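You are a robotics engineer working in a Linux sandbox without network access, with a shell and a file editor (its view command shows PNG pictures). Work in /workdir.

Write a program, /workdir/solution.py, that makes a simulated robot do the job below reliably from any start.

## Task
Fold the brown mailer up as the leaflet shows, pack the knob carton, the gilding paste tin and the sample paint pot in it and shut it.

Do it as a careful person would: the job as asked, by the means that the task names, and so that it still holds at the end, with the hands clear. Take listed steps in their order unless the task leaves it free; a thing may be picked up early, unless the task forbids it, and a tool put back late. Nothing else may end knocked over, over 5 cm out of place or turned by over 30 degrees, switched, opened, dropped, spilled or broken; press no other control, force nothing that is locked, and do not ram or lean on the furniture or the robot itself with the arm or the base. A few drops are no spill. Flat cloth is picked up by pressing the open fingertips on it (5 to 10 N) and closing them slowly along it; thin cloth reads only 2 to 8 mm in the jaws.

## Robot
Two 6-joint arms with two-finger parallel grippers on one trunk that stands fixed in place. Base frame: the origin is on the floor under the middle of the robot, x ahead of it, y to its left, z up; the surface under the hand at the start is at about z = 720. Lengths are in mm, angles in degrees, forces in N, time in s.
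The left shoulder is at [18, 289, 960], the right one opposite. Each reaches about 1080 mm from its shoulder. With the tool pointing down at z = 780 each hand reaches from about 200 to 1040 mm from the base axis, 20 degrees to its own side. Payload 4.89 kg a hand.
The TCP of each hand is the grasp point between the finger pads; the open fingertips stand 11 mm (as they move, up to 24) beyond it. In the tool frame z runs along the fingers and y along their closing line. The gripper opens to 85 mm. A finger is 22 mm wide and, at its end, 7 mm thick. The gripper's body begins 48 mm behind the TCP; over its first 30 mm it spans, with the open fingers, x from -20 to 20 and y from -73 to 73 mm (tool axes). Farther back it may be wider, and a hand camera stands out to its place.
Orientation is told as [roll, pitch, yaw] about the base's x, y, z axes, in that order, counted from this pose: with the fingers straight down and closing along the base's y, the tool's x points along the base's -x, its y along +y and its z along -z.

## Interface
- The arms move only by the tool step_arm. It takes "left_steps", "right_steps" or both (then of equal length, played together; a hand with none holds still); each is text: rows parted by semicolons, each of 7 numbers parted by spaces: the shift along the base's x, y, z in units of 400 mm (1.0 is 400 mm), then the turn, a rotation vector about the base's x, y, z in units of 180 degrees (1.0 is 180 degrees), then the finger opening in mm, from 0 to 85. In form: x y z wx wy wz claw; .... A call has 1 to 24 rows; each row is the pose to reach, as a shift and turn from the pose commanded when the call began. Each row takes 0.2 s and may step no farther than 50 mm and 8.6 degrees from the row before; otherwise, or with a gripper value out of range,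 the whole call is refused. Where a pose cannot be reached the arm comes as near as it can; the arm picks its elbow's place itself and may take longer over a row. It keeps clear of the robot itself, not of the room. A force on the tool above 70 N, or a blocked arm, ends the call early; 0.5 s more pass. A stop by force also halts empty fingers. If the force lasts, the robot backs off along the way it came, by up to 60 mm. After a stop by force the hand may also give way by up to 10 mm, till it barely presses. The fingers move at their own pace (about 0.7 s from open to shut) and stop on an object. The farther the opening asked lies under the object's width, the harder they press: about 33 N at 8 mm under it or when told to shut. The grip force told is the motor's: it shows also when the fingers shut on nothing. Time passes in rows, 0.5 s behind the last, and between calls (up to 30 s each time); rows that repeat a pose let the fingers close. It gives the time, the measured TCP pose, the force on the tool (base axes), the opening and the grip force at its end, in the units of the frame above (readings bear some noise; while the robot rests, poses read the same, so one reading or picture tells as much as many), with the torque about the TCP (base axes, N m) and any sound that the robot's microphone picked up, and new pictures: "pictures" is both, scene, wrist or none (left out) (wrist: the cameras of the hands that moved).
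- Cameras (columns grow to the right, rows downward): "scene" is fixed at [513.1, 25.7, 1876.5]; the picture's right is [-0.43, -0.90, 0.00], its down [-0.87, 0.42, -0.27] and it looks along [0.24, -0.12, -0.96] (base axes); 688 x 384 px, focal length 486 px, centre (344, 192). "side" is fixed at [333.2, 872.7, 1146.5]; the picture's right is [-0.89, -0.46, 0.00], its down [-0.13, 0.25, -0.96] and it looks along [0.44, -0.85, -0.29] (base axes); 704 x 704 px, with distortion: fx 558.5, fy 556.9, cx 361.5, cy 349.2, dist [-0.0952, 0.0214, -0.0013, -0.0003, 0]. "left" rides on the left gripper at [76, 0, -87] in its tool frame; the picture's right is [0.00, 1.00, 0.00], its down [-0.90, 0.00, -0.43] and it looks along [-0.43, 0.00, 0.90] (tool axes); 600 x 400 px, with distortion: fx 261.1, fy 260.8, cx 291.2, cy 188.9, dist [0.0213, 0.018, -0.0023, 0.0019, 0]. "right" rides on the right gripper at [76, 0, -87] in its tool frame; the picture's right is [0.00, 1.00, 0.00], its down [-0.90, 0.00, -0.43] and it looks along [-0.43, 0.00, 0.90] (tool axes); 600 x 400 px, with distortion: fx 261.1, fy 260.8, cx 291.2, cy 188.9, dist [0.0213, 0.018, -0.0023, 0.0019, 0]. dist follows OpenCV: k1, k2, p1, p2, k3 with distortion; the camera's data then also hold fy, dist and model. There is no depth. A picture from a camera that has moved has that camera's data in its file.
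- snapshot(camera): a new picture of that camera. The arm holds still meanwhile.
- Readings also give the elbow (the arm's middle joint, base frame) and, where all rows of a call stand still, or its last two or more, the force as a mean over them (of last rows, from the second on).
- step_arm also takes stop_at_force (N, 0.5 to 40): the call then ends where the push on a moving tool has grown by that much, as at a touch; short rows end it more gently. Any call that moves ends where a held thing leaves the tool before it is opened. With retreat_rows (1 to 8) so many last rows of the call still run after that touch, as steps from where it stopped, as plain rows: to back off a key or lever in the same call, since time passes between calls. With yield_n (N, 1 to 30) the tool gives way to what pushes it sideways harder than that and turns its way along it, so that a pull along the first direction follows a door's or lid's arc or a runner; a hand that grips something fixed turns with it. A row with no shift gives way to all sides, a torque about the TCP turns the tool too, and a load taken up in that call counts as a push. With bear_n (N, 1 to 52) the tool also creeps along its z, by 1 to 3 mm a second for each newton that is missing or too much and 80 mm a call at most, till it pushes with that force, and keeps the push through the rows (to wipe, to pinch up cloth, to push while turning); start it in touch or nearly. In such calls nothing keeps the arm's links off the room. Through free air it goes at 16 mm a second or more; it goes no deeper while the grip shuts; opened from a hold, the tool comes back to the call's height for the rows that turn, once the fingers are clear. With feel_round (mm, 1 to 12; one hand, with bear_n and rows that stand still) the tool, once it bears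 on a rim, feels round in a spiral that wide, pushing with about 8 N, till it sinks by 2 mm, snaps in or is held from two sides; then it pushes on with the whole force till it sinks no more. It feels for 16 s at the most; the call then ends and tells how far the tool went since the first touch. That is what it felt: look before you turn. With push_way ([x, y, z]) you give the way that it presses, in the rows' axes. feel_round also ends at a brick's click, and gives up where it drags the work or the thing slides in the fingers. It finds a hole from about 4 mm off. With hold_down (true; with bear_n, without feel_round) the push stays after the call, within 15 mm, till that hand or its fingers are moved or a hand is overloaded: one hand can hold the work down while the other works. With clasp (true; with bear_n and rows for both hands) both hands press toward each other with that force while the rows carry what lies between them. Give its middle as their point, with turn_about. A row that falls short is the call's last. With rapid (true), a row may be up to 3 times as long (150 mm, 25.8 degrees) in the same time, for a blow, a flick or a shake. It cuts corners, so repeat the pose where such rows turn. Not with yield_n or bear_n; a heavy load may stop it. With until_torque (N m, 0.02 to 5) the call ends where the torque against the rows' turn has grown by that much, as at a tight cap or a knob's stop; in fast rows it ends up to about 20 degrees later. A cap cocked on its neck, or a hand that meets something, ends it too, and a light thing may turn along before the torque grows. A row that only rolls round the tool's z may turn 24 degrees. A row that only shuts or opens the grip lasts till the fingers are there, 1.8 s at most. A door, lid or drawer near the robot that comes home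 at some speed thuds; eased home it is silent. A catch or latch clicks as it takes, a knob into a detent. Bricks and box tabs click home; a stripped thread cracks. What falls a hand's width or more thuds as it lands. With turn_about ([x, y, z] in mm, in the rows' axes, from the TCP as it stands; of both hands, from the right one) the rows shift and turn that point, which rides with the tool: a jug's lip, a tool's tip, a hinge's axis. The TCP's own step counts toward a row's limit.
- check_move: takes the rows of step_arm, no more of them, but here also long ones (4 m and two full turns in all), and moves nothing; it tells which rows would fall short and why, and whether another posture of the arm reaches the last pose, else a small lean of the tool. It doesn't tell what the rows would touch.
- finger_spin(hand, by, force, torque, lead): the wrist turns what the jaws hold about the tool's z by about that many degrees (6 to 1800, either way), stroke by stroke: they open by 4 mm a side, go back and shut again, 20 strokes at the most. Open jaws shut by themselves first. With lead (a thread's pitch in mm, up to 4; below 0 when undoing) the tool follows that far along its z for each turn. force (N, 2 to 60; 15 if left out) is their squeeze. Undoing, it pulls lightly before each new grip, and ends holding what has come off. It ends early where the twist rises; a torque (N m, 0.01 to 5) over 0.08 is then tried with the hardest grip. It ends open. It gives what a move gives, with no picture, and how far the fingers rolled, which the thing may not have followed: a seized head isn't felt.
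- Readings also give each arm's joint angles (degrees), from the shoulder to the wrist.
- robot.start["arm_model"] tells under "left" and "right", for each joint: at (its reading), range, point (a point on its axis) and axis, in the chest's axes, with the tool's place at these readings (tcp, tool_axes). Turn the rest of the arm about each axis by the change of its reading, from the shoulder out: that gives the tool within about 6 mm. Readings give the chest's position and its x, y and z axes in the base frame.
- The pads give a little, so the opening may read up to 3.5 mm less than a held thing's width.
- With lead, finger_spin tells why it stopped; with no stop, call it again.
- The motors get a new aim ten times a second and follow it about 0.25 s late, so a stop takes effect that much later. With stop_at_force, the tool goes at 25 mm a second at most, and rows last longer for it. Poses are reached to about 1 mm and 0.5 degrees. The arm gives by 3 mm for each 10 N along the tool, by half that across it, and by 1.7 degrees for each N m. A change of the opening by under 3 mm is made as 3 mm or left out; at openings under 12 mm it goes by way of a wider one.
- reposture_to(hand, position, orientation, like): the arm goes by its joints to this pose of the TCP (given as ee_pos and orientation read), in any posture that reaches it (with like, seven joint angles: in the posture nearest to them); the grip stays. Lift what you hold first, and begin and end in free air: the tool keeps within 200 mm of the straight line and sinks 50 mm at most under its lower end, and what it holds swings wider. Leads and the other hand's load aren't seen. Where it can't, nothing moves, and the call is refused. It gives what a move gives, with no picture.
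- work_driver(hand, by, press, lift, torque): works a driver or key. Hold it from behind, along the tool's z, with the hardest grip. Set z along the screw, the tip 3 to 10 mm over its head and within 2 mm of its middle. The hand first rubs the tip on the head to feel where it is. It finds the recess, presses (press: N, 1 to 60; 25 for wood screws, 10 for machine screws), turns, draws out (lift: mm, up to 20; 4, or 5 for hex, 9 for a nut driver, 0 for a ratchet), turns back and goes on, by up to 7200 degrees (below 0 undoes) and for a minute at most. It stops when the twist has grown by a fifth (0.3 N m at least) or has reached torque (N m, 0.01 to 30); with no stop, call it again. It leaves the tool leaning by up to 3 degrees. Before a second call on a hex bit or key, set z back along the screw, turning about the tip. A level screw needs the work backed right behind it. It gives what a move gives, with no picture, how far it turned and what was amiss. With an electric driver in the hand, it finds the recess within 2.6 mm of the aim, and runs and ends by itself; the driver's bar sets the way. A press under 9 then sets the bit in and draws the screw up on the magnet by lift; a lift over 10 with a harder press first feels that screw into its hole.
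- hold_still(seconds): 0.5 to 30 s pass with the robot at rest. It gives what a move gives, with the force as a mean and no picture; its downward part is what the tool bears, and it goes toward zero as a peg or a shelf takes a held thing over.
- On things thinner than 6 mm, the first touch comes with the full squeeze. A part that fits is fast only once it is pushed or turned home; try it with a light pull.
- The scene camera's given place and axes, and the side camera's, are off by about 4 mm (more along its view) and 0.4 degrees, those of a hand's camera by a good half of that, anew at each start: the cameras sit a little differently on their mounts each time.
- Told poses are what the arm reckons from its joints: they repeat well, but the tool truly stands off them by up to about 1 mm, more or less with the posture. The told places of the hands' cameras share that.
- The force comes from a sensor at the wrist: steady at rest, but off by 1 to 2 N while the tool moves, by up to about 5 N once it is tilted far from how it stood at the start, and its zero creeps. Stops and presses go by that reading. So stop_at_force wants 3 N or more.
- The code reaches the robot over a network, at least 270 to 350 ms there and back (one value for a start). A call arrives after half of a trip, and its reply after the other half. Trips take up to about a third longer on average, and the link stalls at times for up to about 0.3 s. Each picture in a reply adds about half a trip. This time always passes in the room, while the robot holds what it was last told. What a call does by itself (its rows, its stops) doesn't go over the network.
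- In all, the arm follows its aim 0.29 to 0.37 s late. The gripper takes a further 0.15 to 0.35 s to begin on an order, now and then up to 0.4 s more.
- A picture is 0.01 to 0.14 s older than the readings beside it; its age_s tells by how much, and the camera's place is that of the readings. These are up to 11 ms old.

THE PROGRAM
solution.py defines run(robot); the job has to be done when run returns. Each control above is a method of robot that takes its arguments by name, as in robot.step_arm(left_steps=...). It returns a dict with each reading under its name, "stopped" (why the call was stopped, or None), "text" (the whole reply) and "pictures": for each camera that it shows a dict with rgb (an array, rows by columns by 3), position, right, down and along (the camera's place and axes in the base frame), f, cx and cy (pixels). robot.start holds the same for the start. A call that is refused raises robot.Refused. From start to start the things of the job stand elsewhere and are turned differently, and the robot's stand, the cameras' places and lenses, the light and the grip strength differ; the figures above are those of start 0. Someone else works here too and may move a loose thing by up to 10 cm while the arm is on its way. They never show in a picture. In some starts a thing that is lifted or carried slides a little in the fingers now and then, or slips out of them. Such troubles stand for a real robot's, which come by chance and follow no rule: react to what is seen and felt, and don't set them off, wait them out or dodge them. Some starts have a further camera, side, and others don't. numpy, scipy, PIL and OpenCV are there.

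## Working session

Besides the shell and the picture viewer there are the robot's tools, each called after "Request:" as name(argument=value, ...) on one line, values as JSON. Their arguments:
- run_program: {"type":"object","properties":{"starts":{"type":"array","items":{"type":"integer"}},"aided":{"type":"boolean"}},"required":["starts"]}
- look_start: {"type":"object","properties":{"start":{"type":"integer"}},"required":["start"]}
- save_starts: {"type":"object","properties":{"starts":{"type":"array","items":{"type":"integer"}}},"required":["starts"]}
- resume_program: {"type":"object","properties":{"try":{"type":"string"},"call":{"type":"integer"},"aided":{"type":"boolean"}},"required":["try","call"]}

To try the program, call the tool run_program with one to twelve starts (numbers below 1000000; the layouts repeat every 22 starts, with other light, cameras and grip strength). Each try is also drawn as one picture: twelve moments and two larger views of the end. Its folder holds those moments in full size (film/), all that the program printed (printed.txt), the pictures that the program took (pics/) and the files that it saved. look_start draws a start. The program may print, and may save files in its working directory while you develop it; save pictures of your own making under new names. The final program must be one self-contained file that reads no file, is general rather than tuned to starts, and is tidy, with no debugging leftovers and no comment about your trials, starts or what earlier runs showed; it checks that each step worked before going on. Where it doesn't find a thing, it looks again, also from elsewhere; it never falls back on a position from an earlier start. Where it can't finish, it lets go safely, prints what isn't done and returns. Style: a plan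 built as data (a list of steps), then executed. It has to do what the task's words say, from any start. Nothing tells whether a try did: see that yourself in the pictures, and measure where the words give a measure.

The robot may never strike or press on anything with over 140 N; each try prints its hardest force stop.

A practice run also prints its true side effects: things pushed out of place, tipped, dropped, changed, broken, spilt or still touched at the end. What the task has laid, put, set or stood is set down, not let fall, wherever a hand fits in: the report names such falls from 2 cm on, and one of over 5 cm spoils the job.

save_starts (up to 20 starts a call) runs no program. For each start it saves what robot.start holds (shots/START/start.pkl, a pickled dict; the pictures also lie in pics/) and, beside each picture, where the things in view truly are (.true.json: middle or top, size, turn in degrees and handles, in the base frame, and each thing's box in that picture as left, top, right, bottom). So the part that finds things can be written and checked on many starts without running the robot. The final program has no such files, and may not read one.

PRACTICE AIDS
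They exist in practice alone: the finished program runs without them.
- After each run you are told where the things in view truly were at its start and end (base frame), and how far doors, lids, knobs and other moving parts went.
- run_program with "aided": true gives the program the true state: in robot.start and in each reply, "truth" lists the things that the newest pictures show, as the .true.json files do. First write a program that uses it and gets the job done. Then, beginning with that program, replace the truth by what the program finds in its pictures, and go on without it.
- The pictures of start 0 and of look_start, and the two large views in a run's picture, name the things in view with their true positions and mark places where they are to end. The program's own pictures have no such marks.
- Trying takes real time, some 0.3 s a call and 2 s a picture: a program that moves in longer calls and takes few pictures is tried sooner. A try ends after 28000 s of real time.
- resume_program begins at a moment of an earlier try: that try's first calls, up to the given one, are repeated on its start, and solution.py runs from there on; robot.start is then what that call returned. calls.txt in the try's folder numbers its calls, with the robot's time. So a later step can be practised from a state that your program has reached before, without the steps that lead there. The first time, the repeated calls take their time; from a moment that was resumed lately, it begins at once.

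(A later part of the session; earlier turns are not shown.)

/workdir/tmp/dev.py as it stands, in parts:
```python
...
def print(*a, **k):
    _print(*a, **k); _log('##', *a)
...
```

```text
The mailer is folded, packed and shut.

start 183: the program ran to its end; ended at 735 s after 280 calls; force stops 0; side effects: none; picture: runs/114_start183/film.png
truly, at the start (base frame, mm): brown mailer middle [750.0, -121.0, 721.0], turned -68.0 degrees; knob carton middle [755.0, -556.0, 743.0], turned 19.0 degrees; brown mailer inside top [754.0, -120.0, 723.0], turned -68.0 degrees; gilding paste tin middle [728.0, -476.0, 739.0], turned 19.0 degrees; sample paint pot middle [700.0, -396.0, 745.0], turned 19.0 degrees; brown mailer left front ear middle [629.0, -46.0, 721.0], turned to -0.0 degrees (shut 90.0, open 0.0); brown mailer left wall top middle [692.0, 22.0, 721.0], turned to 0.0 degrees (shut 90.0, open 0.0); brown mailer left outer wall middle [704.0, -8.0, 721.0], turned to -0.0 degrees (shut 90.0, open 0.0); brown mailer left inner wall middle [680.0, 52.0, 721.0], turned to 0.0 degrees (shut 90.0, open 0.0); brown mailer front wall middle [671.0, -153.0, 721.0], turned to 0.0 degrees (shut 90.0, open 0.0); order board middle [728.0, -476.0, 724.0], turned 19.0 degrees; brown mailer left back ear middle [785.0, 17.0, 721.0], turned to 0.0 degrees (shut 90.0, open 0.0); brown mailer right front ear middle [715.0, -259.0, 721.0], turned to -0.0 degrees (shut 90.0, open 0.0); brown mailer back wall middle [829.0, -89.0, 721.0], turned to -0.0 degrees (shut 90.0, open 0.0); brown mailer right outer wall middle [796.0, -235.0, 721.0], turned to -0.0 degrees (shut 90.0, open 0.0); brown mailer left lid wing middle [869.0, 38.0, 721.0], turned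 to 0.0 degrees (shut 90.0, open 0.0)
truly, at the end (base frame, mm): brown mailer middle [568.0, -11.0, 721.0], turned -89.0 degrees; knob carton middle [560.0, 23.0, 737.0], turned -89.0 degrees; brown mailer inside top [572.0, -11.0, 723.0], turned -89.0 degrees; gilding paste tin middle [594.0, -37.0, 733.0], turned -91.0 degrees; sample paint pot middle [546.0, -42.0, 740.0], turned 17.0 degrees; brown mailer left wall top middle [567.0, 79.0, 780.0], turned to 87.8 degrees (shut 90.0, open 0.0); brown mailer right wall top middle [570.0, -101.0, 779.0], turned to 92.0 degrees (shut 90.0, open 0.0); brown mailer left outer wall middle [567.0, 82.0, 751.0], turned to 89.5 degrees (shut 90.0, open 0.0); brown mailer left front ear middle [535.0, 79.0, 749.0], turned to 89.5 degrees (shut 90.0, open 0.0); brown mailer right outer wall middle [570.0, -105.0, 751.0], turned to 89.5 degrees (shut 90.0, open 0.0); brown mailer right front ear middle [538.0, -102.0, 749.0], turned to 89.5 degrees (shut 90.0, open 0.0); brown mailer left inner wall middle [567.0, 75.0, 751.0], turned to 91.5 degrees (shut 90.0, open 0.0); brown mailer left lid wing middle [568.0, 66.0, 756.0], turned to 103.3 degrees (shut 90.0, open 0.0); brown mailer right inner wall middle [569.0, -98.0, 751.0], turned to 87.3 degrees (shut 90.0, open 0.0); brown mailer left back ear middle [598.0, 79.0, 749.0], turned to 89.5 degrees (shut 90.0, open 0.0); brown mailer right lid wing middle [570.0, -89.0, 756.0], turned to 101.7 degrees (shut 90.0, open 0.0)
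truly, parts that move: brown mailer left front ear turns from 90 (shut) to 0 (open) degrees: -0 at the start, -0 to 164.2 on the way, 89.5 at the end; brown mailer left wall top turns from 90 (shut) to 0 (open) degrees: 0 at the start, -0.7 to 89.2 on the way, 87.8 at the end; brown mailer left outer wall turns from 90 (shut) to 0 (open) degrees: -0 at the start, -0.1 to 91.4 on the way, 89.5 at the end; brown mailer left inner wall turns from 90 (shut) to 0 (open) degrees: 0 at the start, 0 to 108 on the way, 91.5 at the end; brown mailer front wall turns from 90 (shut) to 0 (open) degrees: 0 at the start, 0 to 132.3 on the way, 89.3 at the end; brown mailer left back ear turns from 90 (shut) to 0 (open) degrees: 0 at the start, -1.3 to 161.6 on the way, 89.5 at the end; brown mailer right front ear turns from 90 (shut) to 0 (open) degrees: -0 at the start, -0 to 164.3 on the way, 89.5 at the end; brown mailer back wall turns from 90 (shut) to 0 (open) degrees: -0 at the start, -0 to 92.4 on the way, 90.9 at the end
lay the blank square
fold the front wall up
start the back wall's crease
fold the back wall up
fold the right ears in
fold the left ears in
raise the right flap
raise the left flap
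roll the left wall in
roll the right wall in
pack the knob carton
pack the gilding paste tin
pack the sample paint pot
fold the lid's wings and tuck
shut the lid
The mailer is folded, packed and shut.

start 184: the program ran to its end; ended at 748 s after 278 calls; force stops 0; side effects: none; picture: runs/114_start184/film.png
truly, at the start (base frame, mm): brown mailer middle [703.0, -149.0, 721.0], turned -129.0 degrees; knob carton middle [719.0, -485.0, 743.0], turned -90.0 degrees; brown mailer inside top [706.0, -152.0, 723.0], turned -129.0 degrees; gilding paste tin middle [804.0, -485.0, 739.0], turned -90.0 degrees; sample paint pot middle [889.0, -485.0, 745.0], turned -90.0 degrees; brown mailer left front ear middle [710.0, -7.0, 721.0], turned to -0.0 degrees (shut 90.0, open 0.0); brown mailer front wall middle [637.0, -96.0, 721.0], turned to 0.0 degrees (shut 90.0, open 0.0); brown mailer left outer wall middle [780.0, -55.0, 721.0], turned to -0.0 degrees (shut 90.0, open 0.0); brown mailer left wall top middle [801.0, -29.0, 721.0], turned to 0.0 degrees (shut 90.0, open 0.0); brown mailer left inner wall middle [821.0, -5.0, 721.0], turned to 0.0 degrees (shut 90.0, open 0.0); brown mailer right front ear middle [565.0, -185.0, 721.0], turned to -0.0 degrees (shut 90.0, open 0.0); brown mailer left back ear middle [841.0, -114.0, 721.0], turned to 0.0 degrees (shut 90.0, open 0.0); brown mailer back wall middle [769.0, -204.0, 721.0], turned to -0.0 degrees (shut 90.0, open 0.0); brown mailer right outer wall middle [626.0, -244.0, 721.0], turned to -0.0 degrees (shut 90.0, open 0.0); brown mailer right wall top middle [605.0, -270.0, 721.0], turned to 0.0 degrees (shut 90.0, open 0.0); brown mailer right back ear middle [696.0,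 -292.0, 721.0], turned to 0.0 degrees (shut 90.0, open 0.0)
truly, at the end (base frame, mm): brown mailer middle [548.0, 5.0, 721.0], turned -89.0 degrees; knob carton middle [539.0, 37.0, 737.0], turned -89.0 degrees; brown mailer inside top [552.0, 5.0, 723.0], turned -89.0 degrees; gilding paste tin middle [573.0, -21.0, 733.0], turned -89.0 degrees; sample paint pot middle [526.0, -27.0, 740.0], turned -91.0 degrees; brown mailer left wall top middle [547.0, 95.0, 780.0], turned to 89.7 degrees (shut 90.0, open 0.0); brown mailer right wall top middle [550.0, -85.0, 779.0], turned to 91.7 degrees (shut 90.0, open 0.0); brown mailer left outer wall middle [547.0, 99.0, 751.0], turned to 89.5 degrees (shut 90.0, open 0.0); brown mailer left front ear middle [515.0, 95.0, 749.0], turned to 89.5 degrees (shut 90.0, open 0.0); brown mailer right outer wall middle [550.0, -88.0, 751.0], turned to 89.5 degrees (shut 90.0, open 0.0); brown mailer right front ear middle [518.0, -86.0, 749.0], turned to 89.5 degrees (shut 90.0, open 0.0); brown mailer left inner wall middle [547.0, 91.0, 751.0], turned to 89.6 degrees (shut 90.0, open 0.0); brown mailer right inner wall middle [550.0, -81.0, 751.0], turned to 87.6 degrees (shut 90.0, open 0.0); brown mailer left lid wing middle [548.0, 82.0, 756.0], turned to 103.3 degrees (shut 90.0, open 0.0); brown mailer left back ear middle [578.0, 96.0, 749.0], turned to 89.5 degrees (shut 90.0, open 0.0); brown mailer right lid wing middle [550.0, -73.0, 756.0], turned to 101.7 degrees (shut 90.0, open 0.0)
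truly, parts that move: brown mailer left front ear turns from 90 (shut) to 0 (open) degrees: -0 at the start, -0 to 162.4 on the way, 89.5 at the end; brown mailer front wall turns from 90 (shut) to 0 (open) degrees: 0 at the start, 0 to 131.9 on the way, 89.3 at the end; brown mailer left outer wall turns from 90 (shut) to 0 (open) degrees: -0 at the start, -0.1 to 92.3 on the way, 89.5 at the end; brown mailer left wall top turns from 90 (shut) to 0 (open) degrees: 0 at the start, -0.7 to 91.9 on the way, 89.7 at the end; brown mailer left inner wall turns from 90 (shut) to 0 (open) degrees: 0 at the start, 0 to 109 on the way, 89.6 at the end; brown mailer right front ear turns from 90 (shut) to 0 (open) degrees: -0 at the start, -0 to 163.3 on the way, 89.5 at the end; brown mailer left back ear turns from 90 (shut) to 0 (open) degrees: 0 at the start, -1.3 to 161.4 on the way, 89.5 at the end; brown mailer back wall turns from 90 (shut) to 0 (open) degrees: -0 at the start, -0 to 92.3 on the way, 90.9 at the end
lay the blank square
fold the front wall up
start the back wall's crease
fold the back wall up
fold the right ears in
fold the left ears in
raise the right flap
raise the left flap
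roll the left wall in
roll the right wall in
pack the knob carton
pack the gilding paste tin
pack the sample paint pot
fold the lid's wings and tuck
shut the lid
The mailer is folded, packed and shut.

start 185: the program ran to its end; ended at 800 s after 303 calls; force stops 0; side effects: none; picture: runs/114_start185/film.png
truly, at the start (base frame, mm): brown mailer middle [771.0, -133.0, 721.0], turned 23.0 degrees; knob carton middle [795.0, -430.0, 743.0], turned 70.0 degrees; brown mailer inside top [770.0, -129.0, 723.0], turned 23.0 degrees; gilding paste tin middle [715.0, -401.0, 739.0], turned 70.0 degrees; sample paint pot middle [635.0, -373.0, 745.0], turned 70.0 degrees; brown mailer left lid wing middle [609.0, -17.0, 721.0], turned to 0.0 degrees (shut 90.0, open 0.0); brown mailer left back ear middle [633.0, -101.0, 721.0], turned to 0.0 degrees (shut 90.0, open 0.0); brown mailer lid middle [704.0, 23.0, 721.0], turned to -0.0 degrees (shut 90.0, open 0.0); brown mailer tuck flap middle [673.0, 97.0, 721.0], turned to -0.0 degrees (shut 90.0, open 0.0); brown mailer back wall middle [737.0, -54.0, 721.0], turned to -0.0 degrees (shut 90.0, open 0.0); brown mailer left wall top middle [629.0, -194.0, 721.0], turned to 0.0 degrees (shut 90.0, open 0.0); brown mailer left outer wall middle [659.0, -181.0, 721.0], turned to -0.0 degrees (shut 90.0, open 0.0); brown mailer left inner wall middle [600.0, -206.0, 721.0], turned to 0.0 degrees (shut 90.0, open 0.0); order board middle [715.0, -401.0, 724.0], turned 70.0 degrees; brown mailer right lid wing middle [799.0, 64.0, 721.0], turned to 0.0 degrees (shut 90.0, open 0.0); brown mailer left front ear middle [699.0, -256.0, 721.0], turned to -0.0 degrees (shut 90.0, open 0.0)
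truly, at the end (base frame, mm): brown mailer middle [541.0, 7.0, 721.0], turned -87.0 degrees; knob carton middle [529.0, 38.0, 737.0], turned 94.0 degrees; brown mailer inside top [545.0, 7.0, 723.0], turned -87.0 degrees; gilding paste tin middle [566.0, -19.0, 733.0], turned 110.0 degrees; sample paint pot middle [518.0, -27.0, 740.0], turned 104.0 degrees; brown mailer left wall top middle [536.0, 97.0, 780.0], turned to 89.0 degrees (shut 90.0, open 0.0); brown mailer right wall top middle [545.0, -83.0, 779.0], turned to 92.3 degrees (shut 90.0, open 0.0); brown mailer left outer wall middle [536.0, 101.0, 751.0], turned to 89.5 degrees (shut 90.0, open 0.0); brown mailer left front ear middle [505.0, 96.0, 749.0], turned to 89.5 degrees (shut 90.0, open 0.0); brown mailer left inner wall middle [537.0, 94.0, 751.0], turned to 90.3 degrees (shut 90.0, open 0.0); brown mailer right outer wall middle [546.0, -86.0, 751.0], turned to 89.5 degrees (shut 90.0, open 0.0); brown mailer right front ear middle [514.0, -84.0, 749.0], turned to 89.5 degrees (shut 90.0, open 0.0); brown mailer left lid wing middle [538.0, 84.0, 756.0], turned to 103.3 degrees (shut 90.0, open 0.0); brown mailer left back ear middle [567.0, 99.0, 749.0], turned to 89.5 degrees (shut 90.0, open 0.0); brown mailer right inner wall middle [545.0, -79.0, 751.0], turned to 87.0 degrees (shut 90.0, open 0.0); brown mailer right lid wing middle [545.0, -71.0, 756.0], turned to 98.5 degrees (shut 90.0, open 0.0)
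truly, parts that move: brown mailer left lid wing turns from 90 (shut) to 0 (open) degrees: 0 at the start, -3.3 to 172 on the way, 103.3 at the end; brown mailer left back ear turns from 90 (shut) to 0 (open) degrees: 0 at the start, -1.4 to 161.8 on the way, 89.5 at the end; brown mailer lid turns from 90 (shut) to 0 (open) degrees: -0 at the start, -2.8 to 91.5 on the way, 91.5 at the end; brown mailer tuck flap turns from 90 (shut) to 0 (open) degrees: -0 at the start, -0 to 114.6 on the way, 88.1 at the end; brown mailer back wall turns from 90 (shut) to 0 (open) degrees: -0 at the start, -0 to 92.4 on the way, 90.9 at the end; brown mailer left wall top turns from 90 (shut) to 0 (open) degrees: 0 at the start, -1.3 to 91.1 on the way, 89 at the end; brown mailer left outer wall turns from 90 (shut) to 0 (open) degrees: -0 at the start, -0.1 to 93.1 on the way, 89.5 at the end; brown mailer left inner wall turns from 90 (shut) to 0 (open) degrees: 0 at the start, 0 to 109.4 on the way, 90.3 at the end
lay the blank square
fold the front wall up
start the back wall's crease
fold the back wall up
fold the right ears in
fold the left ears in
raise the right flap
raise the left flap
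roll the left wall in
roll the right wall in
pack the knob carton
pack the gilding paste tin
pack the sample paint pot
fold the lid's wings and tuck
shut the lid
The mailer is folded, packed and shut.

start 186: the program ran to its end; ended at 826 s after 309 calls; force stops 0; side effects: none; picture: runs/114_start186/film.png
truly, at the start (base frame, mm): brown mailer middle [795.0, -91.0, 721.0], turned 33.0 degrees; knob carton middle [672.0, -382.0, 743.0], turned -117.0 degrees; brown mailer inside top [793.0, -88.0, 723.0], turned 33.0 degrees; gilding paste tin middle [748.0, -421.0, 739.0], turned -117.0 degrees; sample paint pot middle [824.0, -459.0, 745.0], turned -117.0 degrees; brown mailer tuck flap middle [659.0, 118.0, 721.0], turned to -0.0 degrees (shut 90.0, open 0.0); brown mailer lid middle [702.0, 51.0, 721.0], turned to -0.0 degrees (shut 90.0, open 0.0); brown mailer left lid wing middle [615.0, -5.0, 721.0], turned to 0.0 degrees (shut 90.0, open 0.0); brown mailer right lid wing middle [789.0, 108.0, 721.0], turned to 0.0 degrees (shut 90.0, open 0.0); brown mailer back wall middle [748.0, -20.0, 721.0], turned to -0.0 degrees (shut 90.0, open 0.0); brown mailer left back ear middle [653.0, -83.0, 721.0], turned to 0.0 degrees (shut 90.0, open 0.0); brown mailer right back ear middle [845.0, 42.0, 721.0], turned to 0.0 degrees (shut 90.0, open 0.0); brown mailer left outer wall middle [692.0, -158.0, 721.0], turned to -0.0 degrees (shut 90.0, open 0.0); brown mailer left wall top middle [665.0, -176.0, 721.0], turned to 0.0 degrees (shut 90.0, open 0.0); brown mailer right outer wall middle [897.0, -25.0, 721.0], turned to -0.0 degrees (shut 90.0, open 0.0); brown mailer left inner wall middle [638.0, -193.0, 721.0], turned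 to 0.0 degrees (shut 90.0, open 0.0)
truly, at the end (base frame, mm): brown mailer middle [546.0, 3.0, 721.0], turned -87.0 degrees; knob carton middle [536.0, 34.0, 737.0], turned -87.0 degrees; brown mailer inside top [550.0, 3.0, 723.0], turned -87.0 degrees; gilding paste tin middle [572.0, -22.0, 733.0], turned -86.0 degrees; sample paint pot middle [524.0, -30.0, 740.0], turned -115.0 degrees; brown mailer left wall top middle [542.0, 93.0, 780.0], turned to 89.6 degrees (shut 90.0, open 0.0); brown mailer right wall top middle [550.0, -87.0, 779.0], turned to 91.6 degrees (shut 90.0, open 0.0); brown mailer left outer wall middle [542.0, 97.0, 751.0], turned to 89.5 degrees (shut 90.0, open 0.0); brown mailer left front ear middle [510.0, 92.0, 749.0], turned to 89.5 degrees (shut 90.0, open 0.0); brown mailer right front ear middle [518.0, -88.0, 749.0], turned to 89.5 degrees (shut 90.0, open 0.0); brown mailer right outer wall middle [550.0, -90.0, 751.0], turned to 89.5 degrees (shut 90.0, open 0.0); brown mailer left inner wall middle [542.0, 90.0, 751.0], turned to 89.7 degrees (shut 90.0, open 0.0); brown mailer left lid wing middle [543.0, 80.0, 756.0], turned to 103.3 degrees (shut 90.0, open 0.0); brown mailer left back ear middle [573.0, 95.0, 749.0], turned to 89.5 degrees (shut 90.0, open 0.0); brown mailer right inner wall middle [550.0, -83.0, 751.0], turned to 87.7 degrees (shut 90.0, open 0.0); brown mailer right lid wing middle [550.0, -74.0, 756.0], turned to 101.7 degrees (shut 90.0, open 0.0)
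truly, parts that move: brown mailer tuck flap turns from 90 (shut) to 0 (open) degrees: -0 at the start, -0 to 111.4 on the way, 88.1 at the end; brown mailer lid turns from 90 (shut) to 0 (open) degrees: -0 at the start, -3.6 to 91.5 on the way, 91.5 at the end; brown mailer left lid wing turns from 90 (shut) to 0 (open) degrees: 0 at the start, -3.3 to 172 on the way, 103.3 at the end; brown mailer right lid wing turns from 90 (shut) to 0 (open) degrees: 0 at the start, -0.5 to 172 on the way, 101.7 at the end; brown mailer back wall turns from 90 (shut) to 0 (open) degrees: -0 at the start, -0 to 92.4 on the way, 90.9 at the end; brown mailer left back ear turns from 90 (shut) to 0 (open) degrees: 0 at the start, -1.4 to 164.2 on the way, 89.5 at the end; brown mailer right back ear turns from 90 (shut) to 0 (open) degrees: 0 at the start, -0.4 to 164.3 on the way, 89.5 at the end; brown mailer left outer wall turns from 90 (shut) to 0 (open) degrees: -0 at the start, -0.1 to 93.1 on the way, 89.5 at the end
lay the blank square
fold the front wall up
start the back wall's crease
fold the back wall up
fold the right ears in
fold the left ears in
raise the right flap
raise the left flap
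roll the left wall in
roll the right wall in
pack the knob carton
pack the gilding paste tin
pack the sample paint pot
fold the lid's wings and tuck
shut the lid
The mailer is folded, packed and shut.

start 187: the program ran to its end; ended at 842 s after 318 calls; force stops 0; side effects: none; picture: runs/114_start187/film.png
truly, at the start (base frame, mm): brown mailer middle [791.0, -100.0, 721.0], turned 37.0 degrees; knob carton middle [647.0, -441.0, 743.0], turned -100.0 degrees; brown mailer inside top [788.0, -97.0, 723.0], turned 37.0 degrees; gilding paste tin middle [731.0, -455.0, 739.0], turned -100.0 degrees; sample paint pot middle [815.0, -469.0, 745.0], turned -100.0 degrees; brown mailer left lid wing middle [606.0, -24.0, 721.0], turned to 0.0 degrees (shut 90.0, open 0.0); brown mailer left back ear middle [648.0, -101.0, 721.0], turned to 0.0 degrees (shut 90.0, open 0.0); brown mailer lid middle [690.0, 36.0, 721.0], turned to -0.0 degrees (shut 90.0, open 0.0); brown mailer back wall middle [740.0, -31.0, 721.0], turned to -0.0 degrees (shut 90.0, open 0.0); brown mailer tuck flap middle [642.0, 101.0, 721.0], turned to -0.0 degrees (shut 90.0, open 0.0); brown mailer left outer wall middle [692.0, -173.0, 721.0], turned to -0.0 degrees (shut 90.0, open 0.0); brown mailer left wall top middle [666.0, -192.0, 721.0], turned to 0.0 degrees (shut 90.0, open 0.0); brown mailer left inner wall middle [641.0, -211.0, 721.0], turned to 0.0 degrees (shut 90.0, open 0.0); brown mailer right lid wing middle [772.0, 99.0, 721.0], turned to 0.0 degrees (shut 90.0, open 0.0); brown mailer right back ear middle [833.0, 36.0, 721.0], turned to 0.0 degrees (shut 90.0, open 0.0); brown mailer left front ear middle [749.0, -236.0, 721.0], turned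 to -0.0 degrees (shut 90.0, open 0.0)
truly, at the end (base frame, mm): brown mailer middle [546.0, -1.0, 721.0], turned -85.0 degrees; knob carton middle [533.0, 30.0, 737.0], turned -84.0 degrees; brown mailer inside top [550.0, 0.0, 723.0], turned -85.0 degrees; gilding paste tin middle [572.0, -25.0, 733.0], turned -85.0 degrees; sample paint pot middle [522.0, -34.0, 740.0], turned -100.0 degrees; brown mailer left wall top middle [537.0, 89.0, 780.0], turned to 90.3 degrees (shut 90.0, open 0.0); brown mailer right wall top middle [554.0, -91.0, 779.0], turned to 90.9 degrees (shut 90.0, open 0.0); brown mailer left outer wall middle [537.0, 92.0, 751.0], turned to 89.5 degrees (shut 90.0, open 0.0); brown mailer left front ear middle [506.0, 86.0, 749.0], turned to 89.5 degrees (shut 90.0, open 0.0); brown mailer right outer wall middle [554.0, -94.0, 751.0], turned to 89.5 degrees (shut 90.0, open 0.0); brown mailer right front ear middle [522.0, -93.0, 749.0], turned to 89.5 degrees (shut 90.0, open 0.0); brown mailer left inner wall middle [538.0, 85.0, 751.0], turned to 89.0 degrees (shut 90.0, open 0.0); brown mailer right inner wall middle [554.0, -87.0, 751.0], turned to 88.4 degrees (shut 90.0, open 0.0); brown mailer left lid wing middle [539.0, 76.0, 756.0], turned to 103.3 degrees (shut 90.0, open 0.0); brown mailer left back ear middle [568.0, 92.0, 749.0], turned to 89.5 degrees (shut 90.0, open 0.0); brown mailer right lid wing middle [554.0, -80.0, 756.0], turned to 97.5 degrees (shut 90.0, open 0.0)
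truly, parts that move: brown mailer left lid wing turns from 90 (shut) to 0 (open) degrees: 0 at the start, -3.9 to 172 on the way, 103.3 at the end; brown mailer left back ear turns from 90 (shut) to 0 (open) degrees: 0 at the start, -1.4 to 161.8 on the way, 89.5 at the end; brown mailer lid turns from 90 (shut) to 0 (open) degrees: -0 at the start, -2.3 to 91.5 on the way, 91.5 at the end; brown mailer back wall turns from 90 (shut) to 0 (open) degrees: -0 at the start, -0 to 92.4 on the way, 90.9 at the end; brown mailer tuck flap turns from 90 (shut) to 0 (open) degrees: -0 at the start, -0 to 115.8 on the way, 88.1 at the end; brown mailer left outer wall turns from 90 (shut) to 0 (open) degrees: -0 at the start, -0.1 to 95.5 on the way, 89.5 at the end; brown mailer left wall top turns from 90 (shut) to 0 (open) degrees: 0 at the start, -2.8 to 91.8 on the way, 90.3 at the end; brown mailer left inner wall turns from 90 (shut) to 0 (open) degrees: 0 at the start, 0 to 106.9 on the way, 89 at the end
lay the blank square
fold the front wall up
start the back wall's crease
fold the back wall up
fold the right ears in
fold the left ears in
raise the right flap
raise the left flap
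roll the left wall in
roll the right wall in
pack the knob carton
  setback: the fingers met something on their way round the knob carton
  check failed: the knob carton is not in the tray
pack the knob carton
pack the gilding paste tin
pack the sample paint pot
fold the lid's wings and tuck
shut the lid
The mailer is folded, packed and shut.

start 188: the program ran to its end; ended at 776 s after 289 calls; force stops 0; side effects: none; picture: runs/114_start188/film.png
truly, at the start (base frame, mm): brown mailer middle [672.0, -137.0, 722.0], turned -103.0 degrees; knob carton middle [791.0, -446.0, 743.0], turned 95.0 degrees; brown mailer inside top [675.0, -138.0, 723.0], turned -103.0 degrees; gilding paste tin middle [706.0, -453.0, 739.0], turned 95.0 degrees; sample paint pot middle [621.0, -461.0, 745.0], turned 95.0 degrees; order board middle [706.0, -453.0, 724.0], turned 95.0 degrees; brown mailer right inner wall middle [629.0, -318.0, 722.0], turned to -0.0 degrees (shut 90.0, open 0.0); brown mailer left front ear middle [616.0, -5.0, 722.0], turned to -0.0 degrees (shut 90.0, open 0.0); brown mailer right wall top middle [636.0, -287.0, 722.0], turned to -0.0 degrees (shut 90.0, open 0.0); brown mailer left wall top middle [707.0, 14.0, 722.0], turned to -0.0 degrees (shut 90.0, open 0.0); brown mailer left outer wall middle [700.0, -17.0, 722.0], turned to -0.0 degrees (shut 90.0, open 0.0); brown mailer left inner wall middle [715.0, 45.0, 722.0], turned to -0.0 degrees (shut 90.0, open 0.0); brown mailer right outer wall middle [643.0, -256.0, 722.0], turned to -0.0 degrees (shut 90.0, open 0.0); brown mailer right front ear middle [563.0, -229.0, 722.0], turned to -0.0 degrees (shut 90.0, open 0.0); brown mailer front wall middle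 [589.0, -117.0, 722.0], turned to 0.0 degrees (shut 90.0, open 0.0); brown mailer right back ear middle [727.0, -268.0, 722.0], turned to -0.0 degrees (shut 90.0, open 0.0)
truly, at the end (base frame, mm): brown mailer middle [550.0, -15.0, 721.0], turned -90.0 degrees; knob carton middle [541.0, 17.0, 737.0], turned 90.0 degrees; brown mailer inside top [554.0, -15.0, 723.0], turned -90.0 degrees; gilding paste tin middle [577.0, -44.0, 733.0], turned 95.0 degrees; sample paint pot middle [527.0, -48.0, 740.0], turned 95.0 degrees; brown mailer left wall top middle [551.0, 75.0, 780.0], turned to 89.4 degrees (shut 90.0, open 0.0); brown mailer right wall top middle [550.0, -105.0, 779.0], turned to 92.9 degrees (shut 90.0, open 0.0); brown mailer left outer wall middle [551.0, 79.0, 751.0], turned to 89.5 degrees (shut 90.0, open 0.0); brown mailer left front ear middle [519.0, 75.0, 749.0], turned to 89.5 degrees (shut 90.0, open 0.0); brown mailer right outer wall middle [550.0, -108.0, 751.0], turned to 89.5 degrees (shut 90.0, open 0.0); brown mailer right front ear middle [518.0, -105.0, 749.0], turned to 89.5 degrees (shut 90.0, open 0.0); brown mailer left inner wall middle [551.0, 72.0, 751.0], turned to 89.9 degrees (shut 90.0, open 0.0); brown mailer right inner wall middle [550.0, -101.0, 751.0], turned to 86.4 degrees (shut 90.0, open 0.0); brown mailer left lid wing middle [551.0, 62.0, 756.0], turned to 103.2 degrees (shut 90.0, open 0.0); brown mailer left back ear middle [582.0, 75.0, 749.0], turned to 89.5 degrees (shut 90.0, open 0.0); brown mailer right lid wing middle [550.0, -93.0, 756.0], turned to 101.7 degrees (shut 90.0, open 0.0)
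truly, parts that move: brown mailer right inner wall turns from 90 (shut) to 0 (open) degrees: -0 at the start, -3.8 to 101.3 on the way, 86.4 at the end; brown mailer left front ear turns from 90 (shut) to 0 (open) degrees: -0 at the start, -0 to 163.9 on the way, 89.5 at the end; brown mailer right wall top turns from 90 (shut) to 0 (open) degrees: -0 at the start, -4.2 to 96.3 on the way, 92.9 at the end; brown mailer left wall top turns from 90 (shut) to 0 (open) degrees: -0 at the start, -4.2 to 91.8 on the way, 89.4 at the end; brown mailer left outer wall turns from 90 (shut) to 0 (open) degrees: -0 at the start, -0.1 to 98.1 on the way, 89.5 at the end; brown mailer left inner wall turns from 90 (shut) to 0 (open) degrees: -0 at the start, -1.1 to 108.3 on the way, 89.9 at the end; brown mailer right outer wall turns from 90 (shut) to 0 (open) degrees: -0 at the start, -0 to 99.2 on the way, 89.5 at the end; brown mailer right front ear turns from 90 (shut) to 0 (open) degrees: -0 at the start, -0 to 164.3 on the way, 89.5 at the end
lay the blank square
fold the front wall up
start the back wall's crease
fold the back wall up
fold the right ears in
fold the left ears in
raise the right flap
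raise the left flap
roll the left wall in
roll the right wall in
pack the knob carton
pack the gilding paste tin
pack the sample paint pot
fold the lid's wings and tuck
shut the lid
The mailer is folded, packed and shut.
```

```bash
cd /workdir; cmp solution.py tmp/solution_113.py && cmp solution.py runs/114_start188/solution.py && cmp solution.py runs/113_start167/solution.py && echo "same as tested"
grep -H "setback\|check failed\|Giving" runs/113_*/printed.txt runs/114_*/printed.txt | cut -c1-140
python3 - <<'EOF'
import glob
from PIL import Image, ImageDraw
ds=sorted(glob.glob('runs/113_start*')+glob.glob('runs/114_start*'))
sheet=Image.new('RGB',(6*220,4*190))
for k,d in enumerate(ds):
    im=Image.open(sorted(glob.glob(d+'/pics/*_right.png'))[-1]).convert('RGB').crop((182,0,402,190))
    ImageDraw.Draw(im).text((4,4),d[-3:],fill=(255,0,0))
    sheet.paste(im,(k%6*220,k//6*190))
sheet.save('tmp/ends_114.png'); print(len(ds))
EOF
```

```text
same as tested
runs/113_start167/printed.txt:  setback: the load slipped out of the fingers
runs/113_start167/printed.txt:  check failed: the sample paint pot is not in the tray
runs/113_start169/printed.txt:  check failed: not folded far enough: back wall
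runs/114_start179/printed.txt:  setback: the load slipped out of the fingers
runs/114_start179/printed.txt:  check failed: the sample paint pot is not in the tray
runs/114_start187/printed.txt:  setback: the fingers met something on their way round the knob carton
runs/114_start187/printed.txt:  check failed: the knob carton is not in the tray
22
```

View /workdir/tmp/ends_114.png

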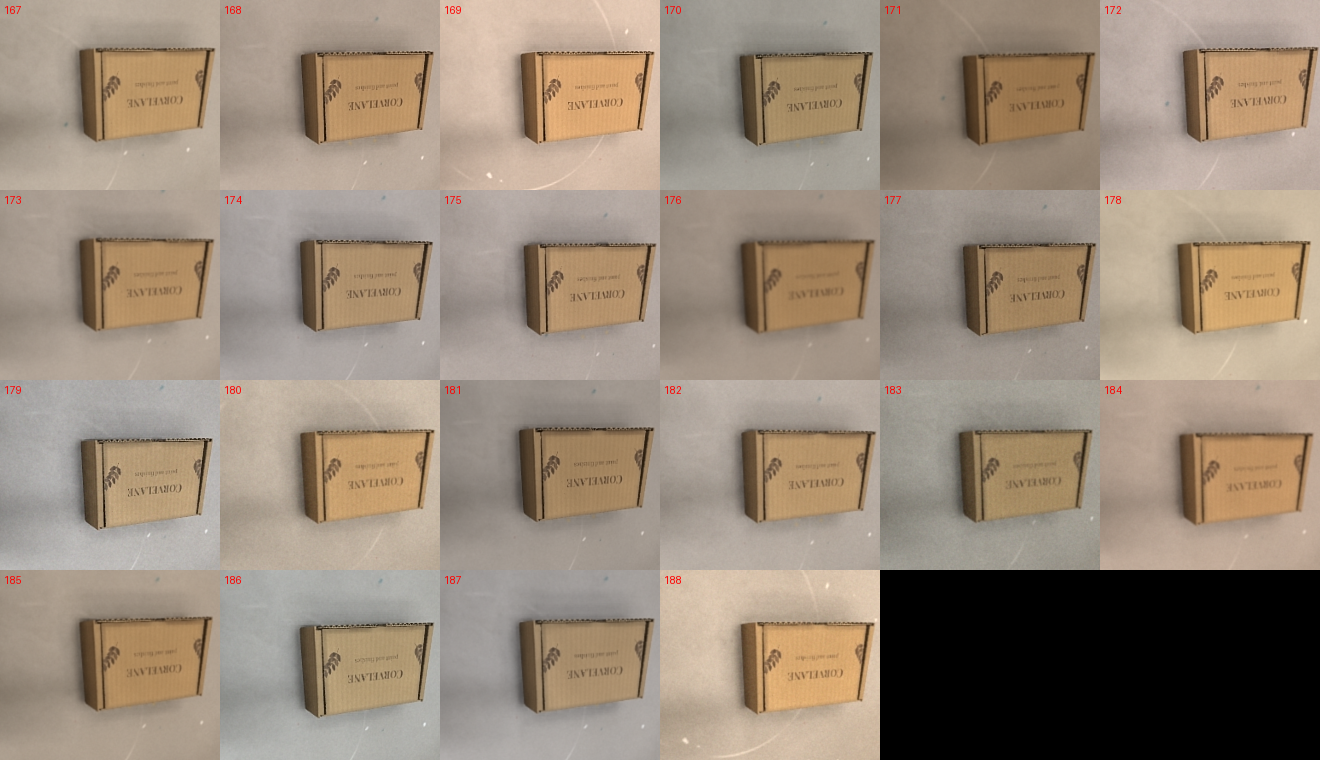

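```bash
cd /workdir && cmp solution.py tmp/solution_113.py && echo identical && python3 -m py_compile solution.py && echo compiles && wc -l solution.py && grep -nE "open\(|pickle|truth|imwrite|\.save\(|np\.load" solution.py | head
```

```text
identical
compiles
1429 solution.py
```

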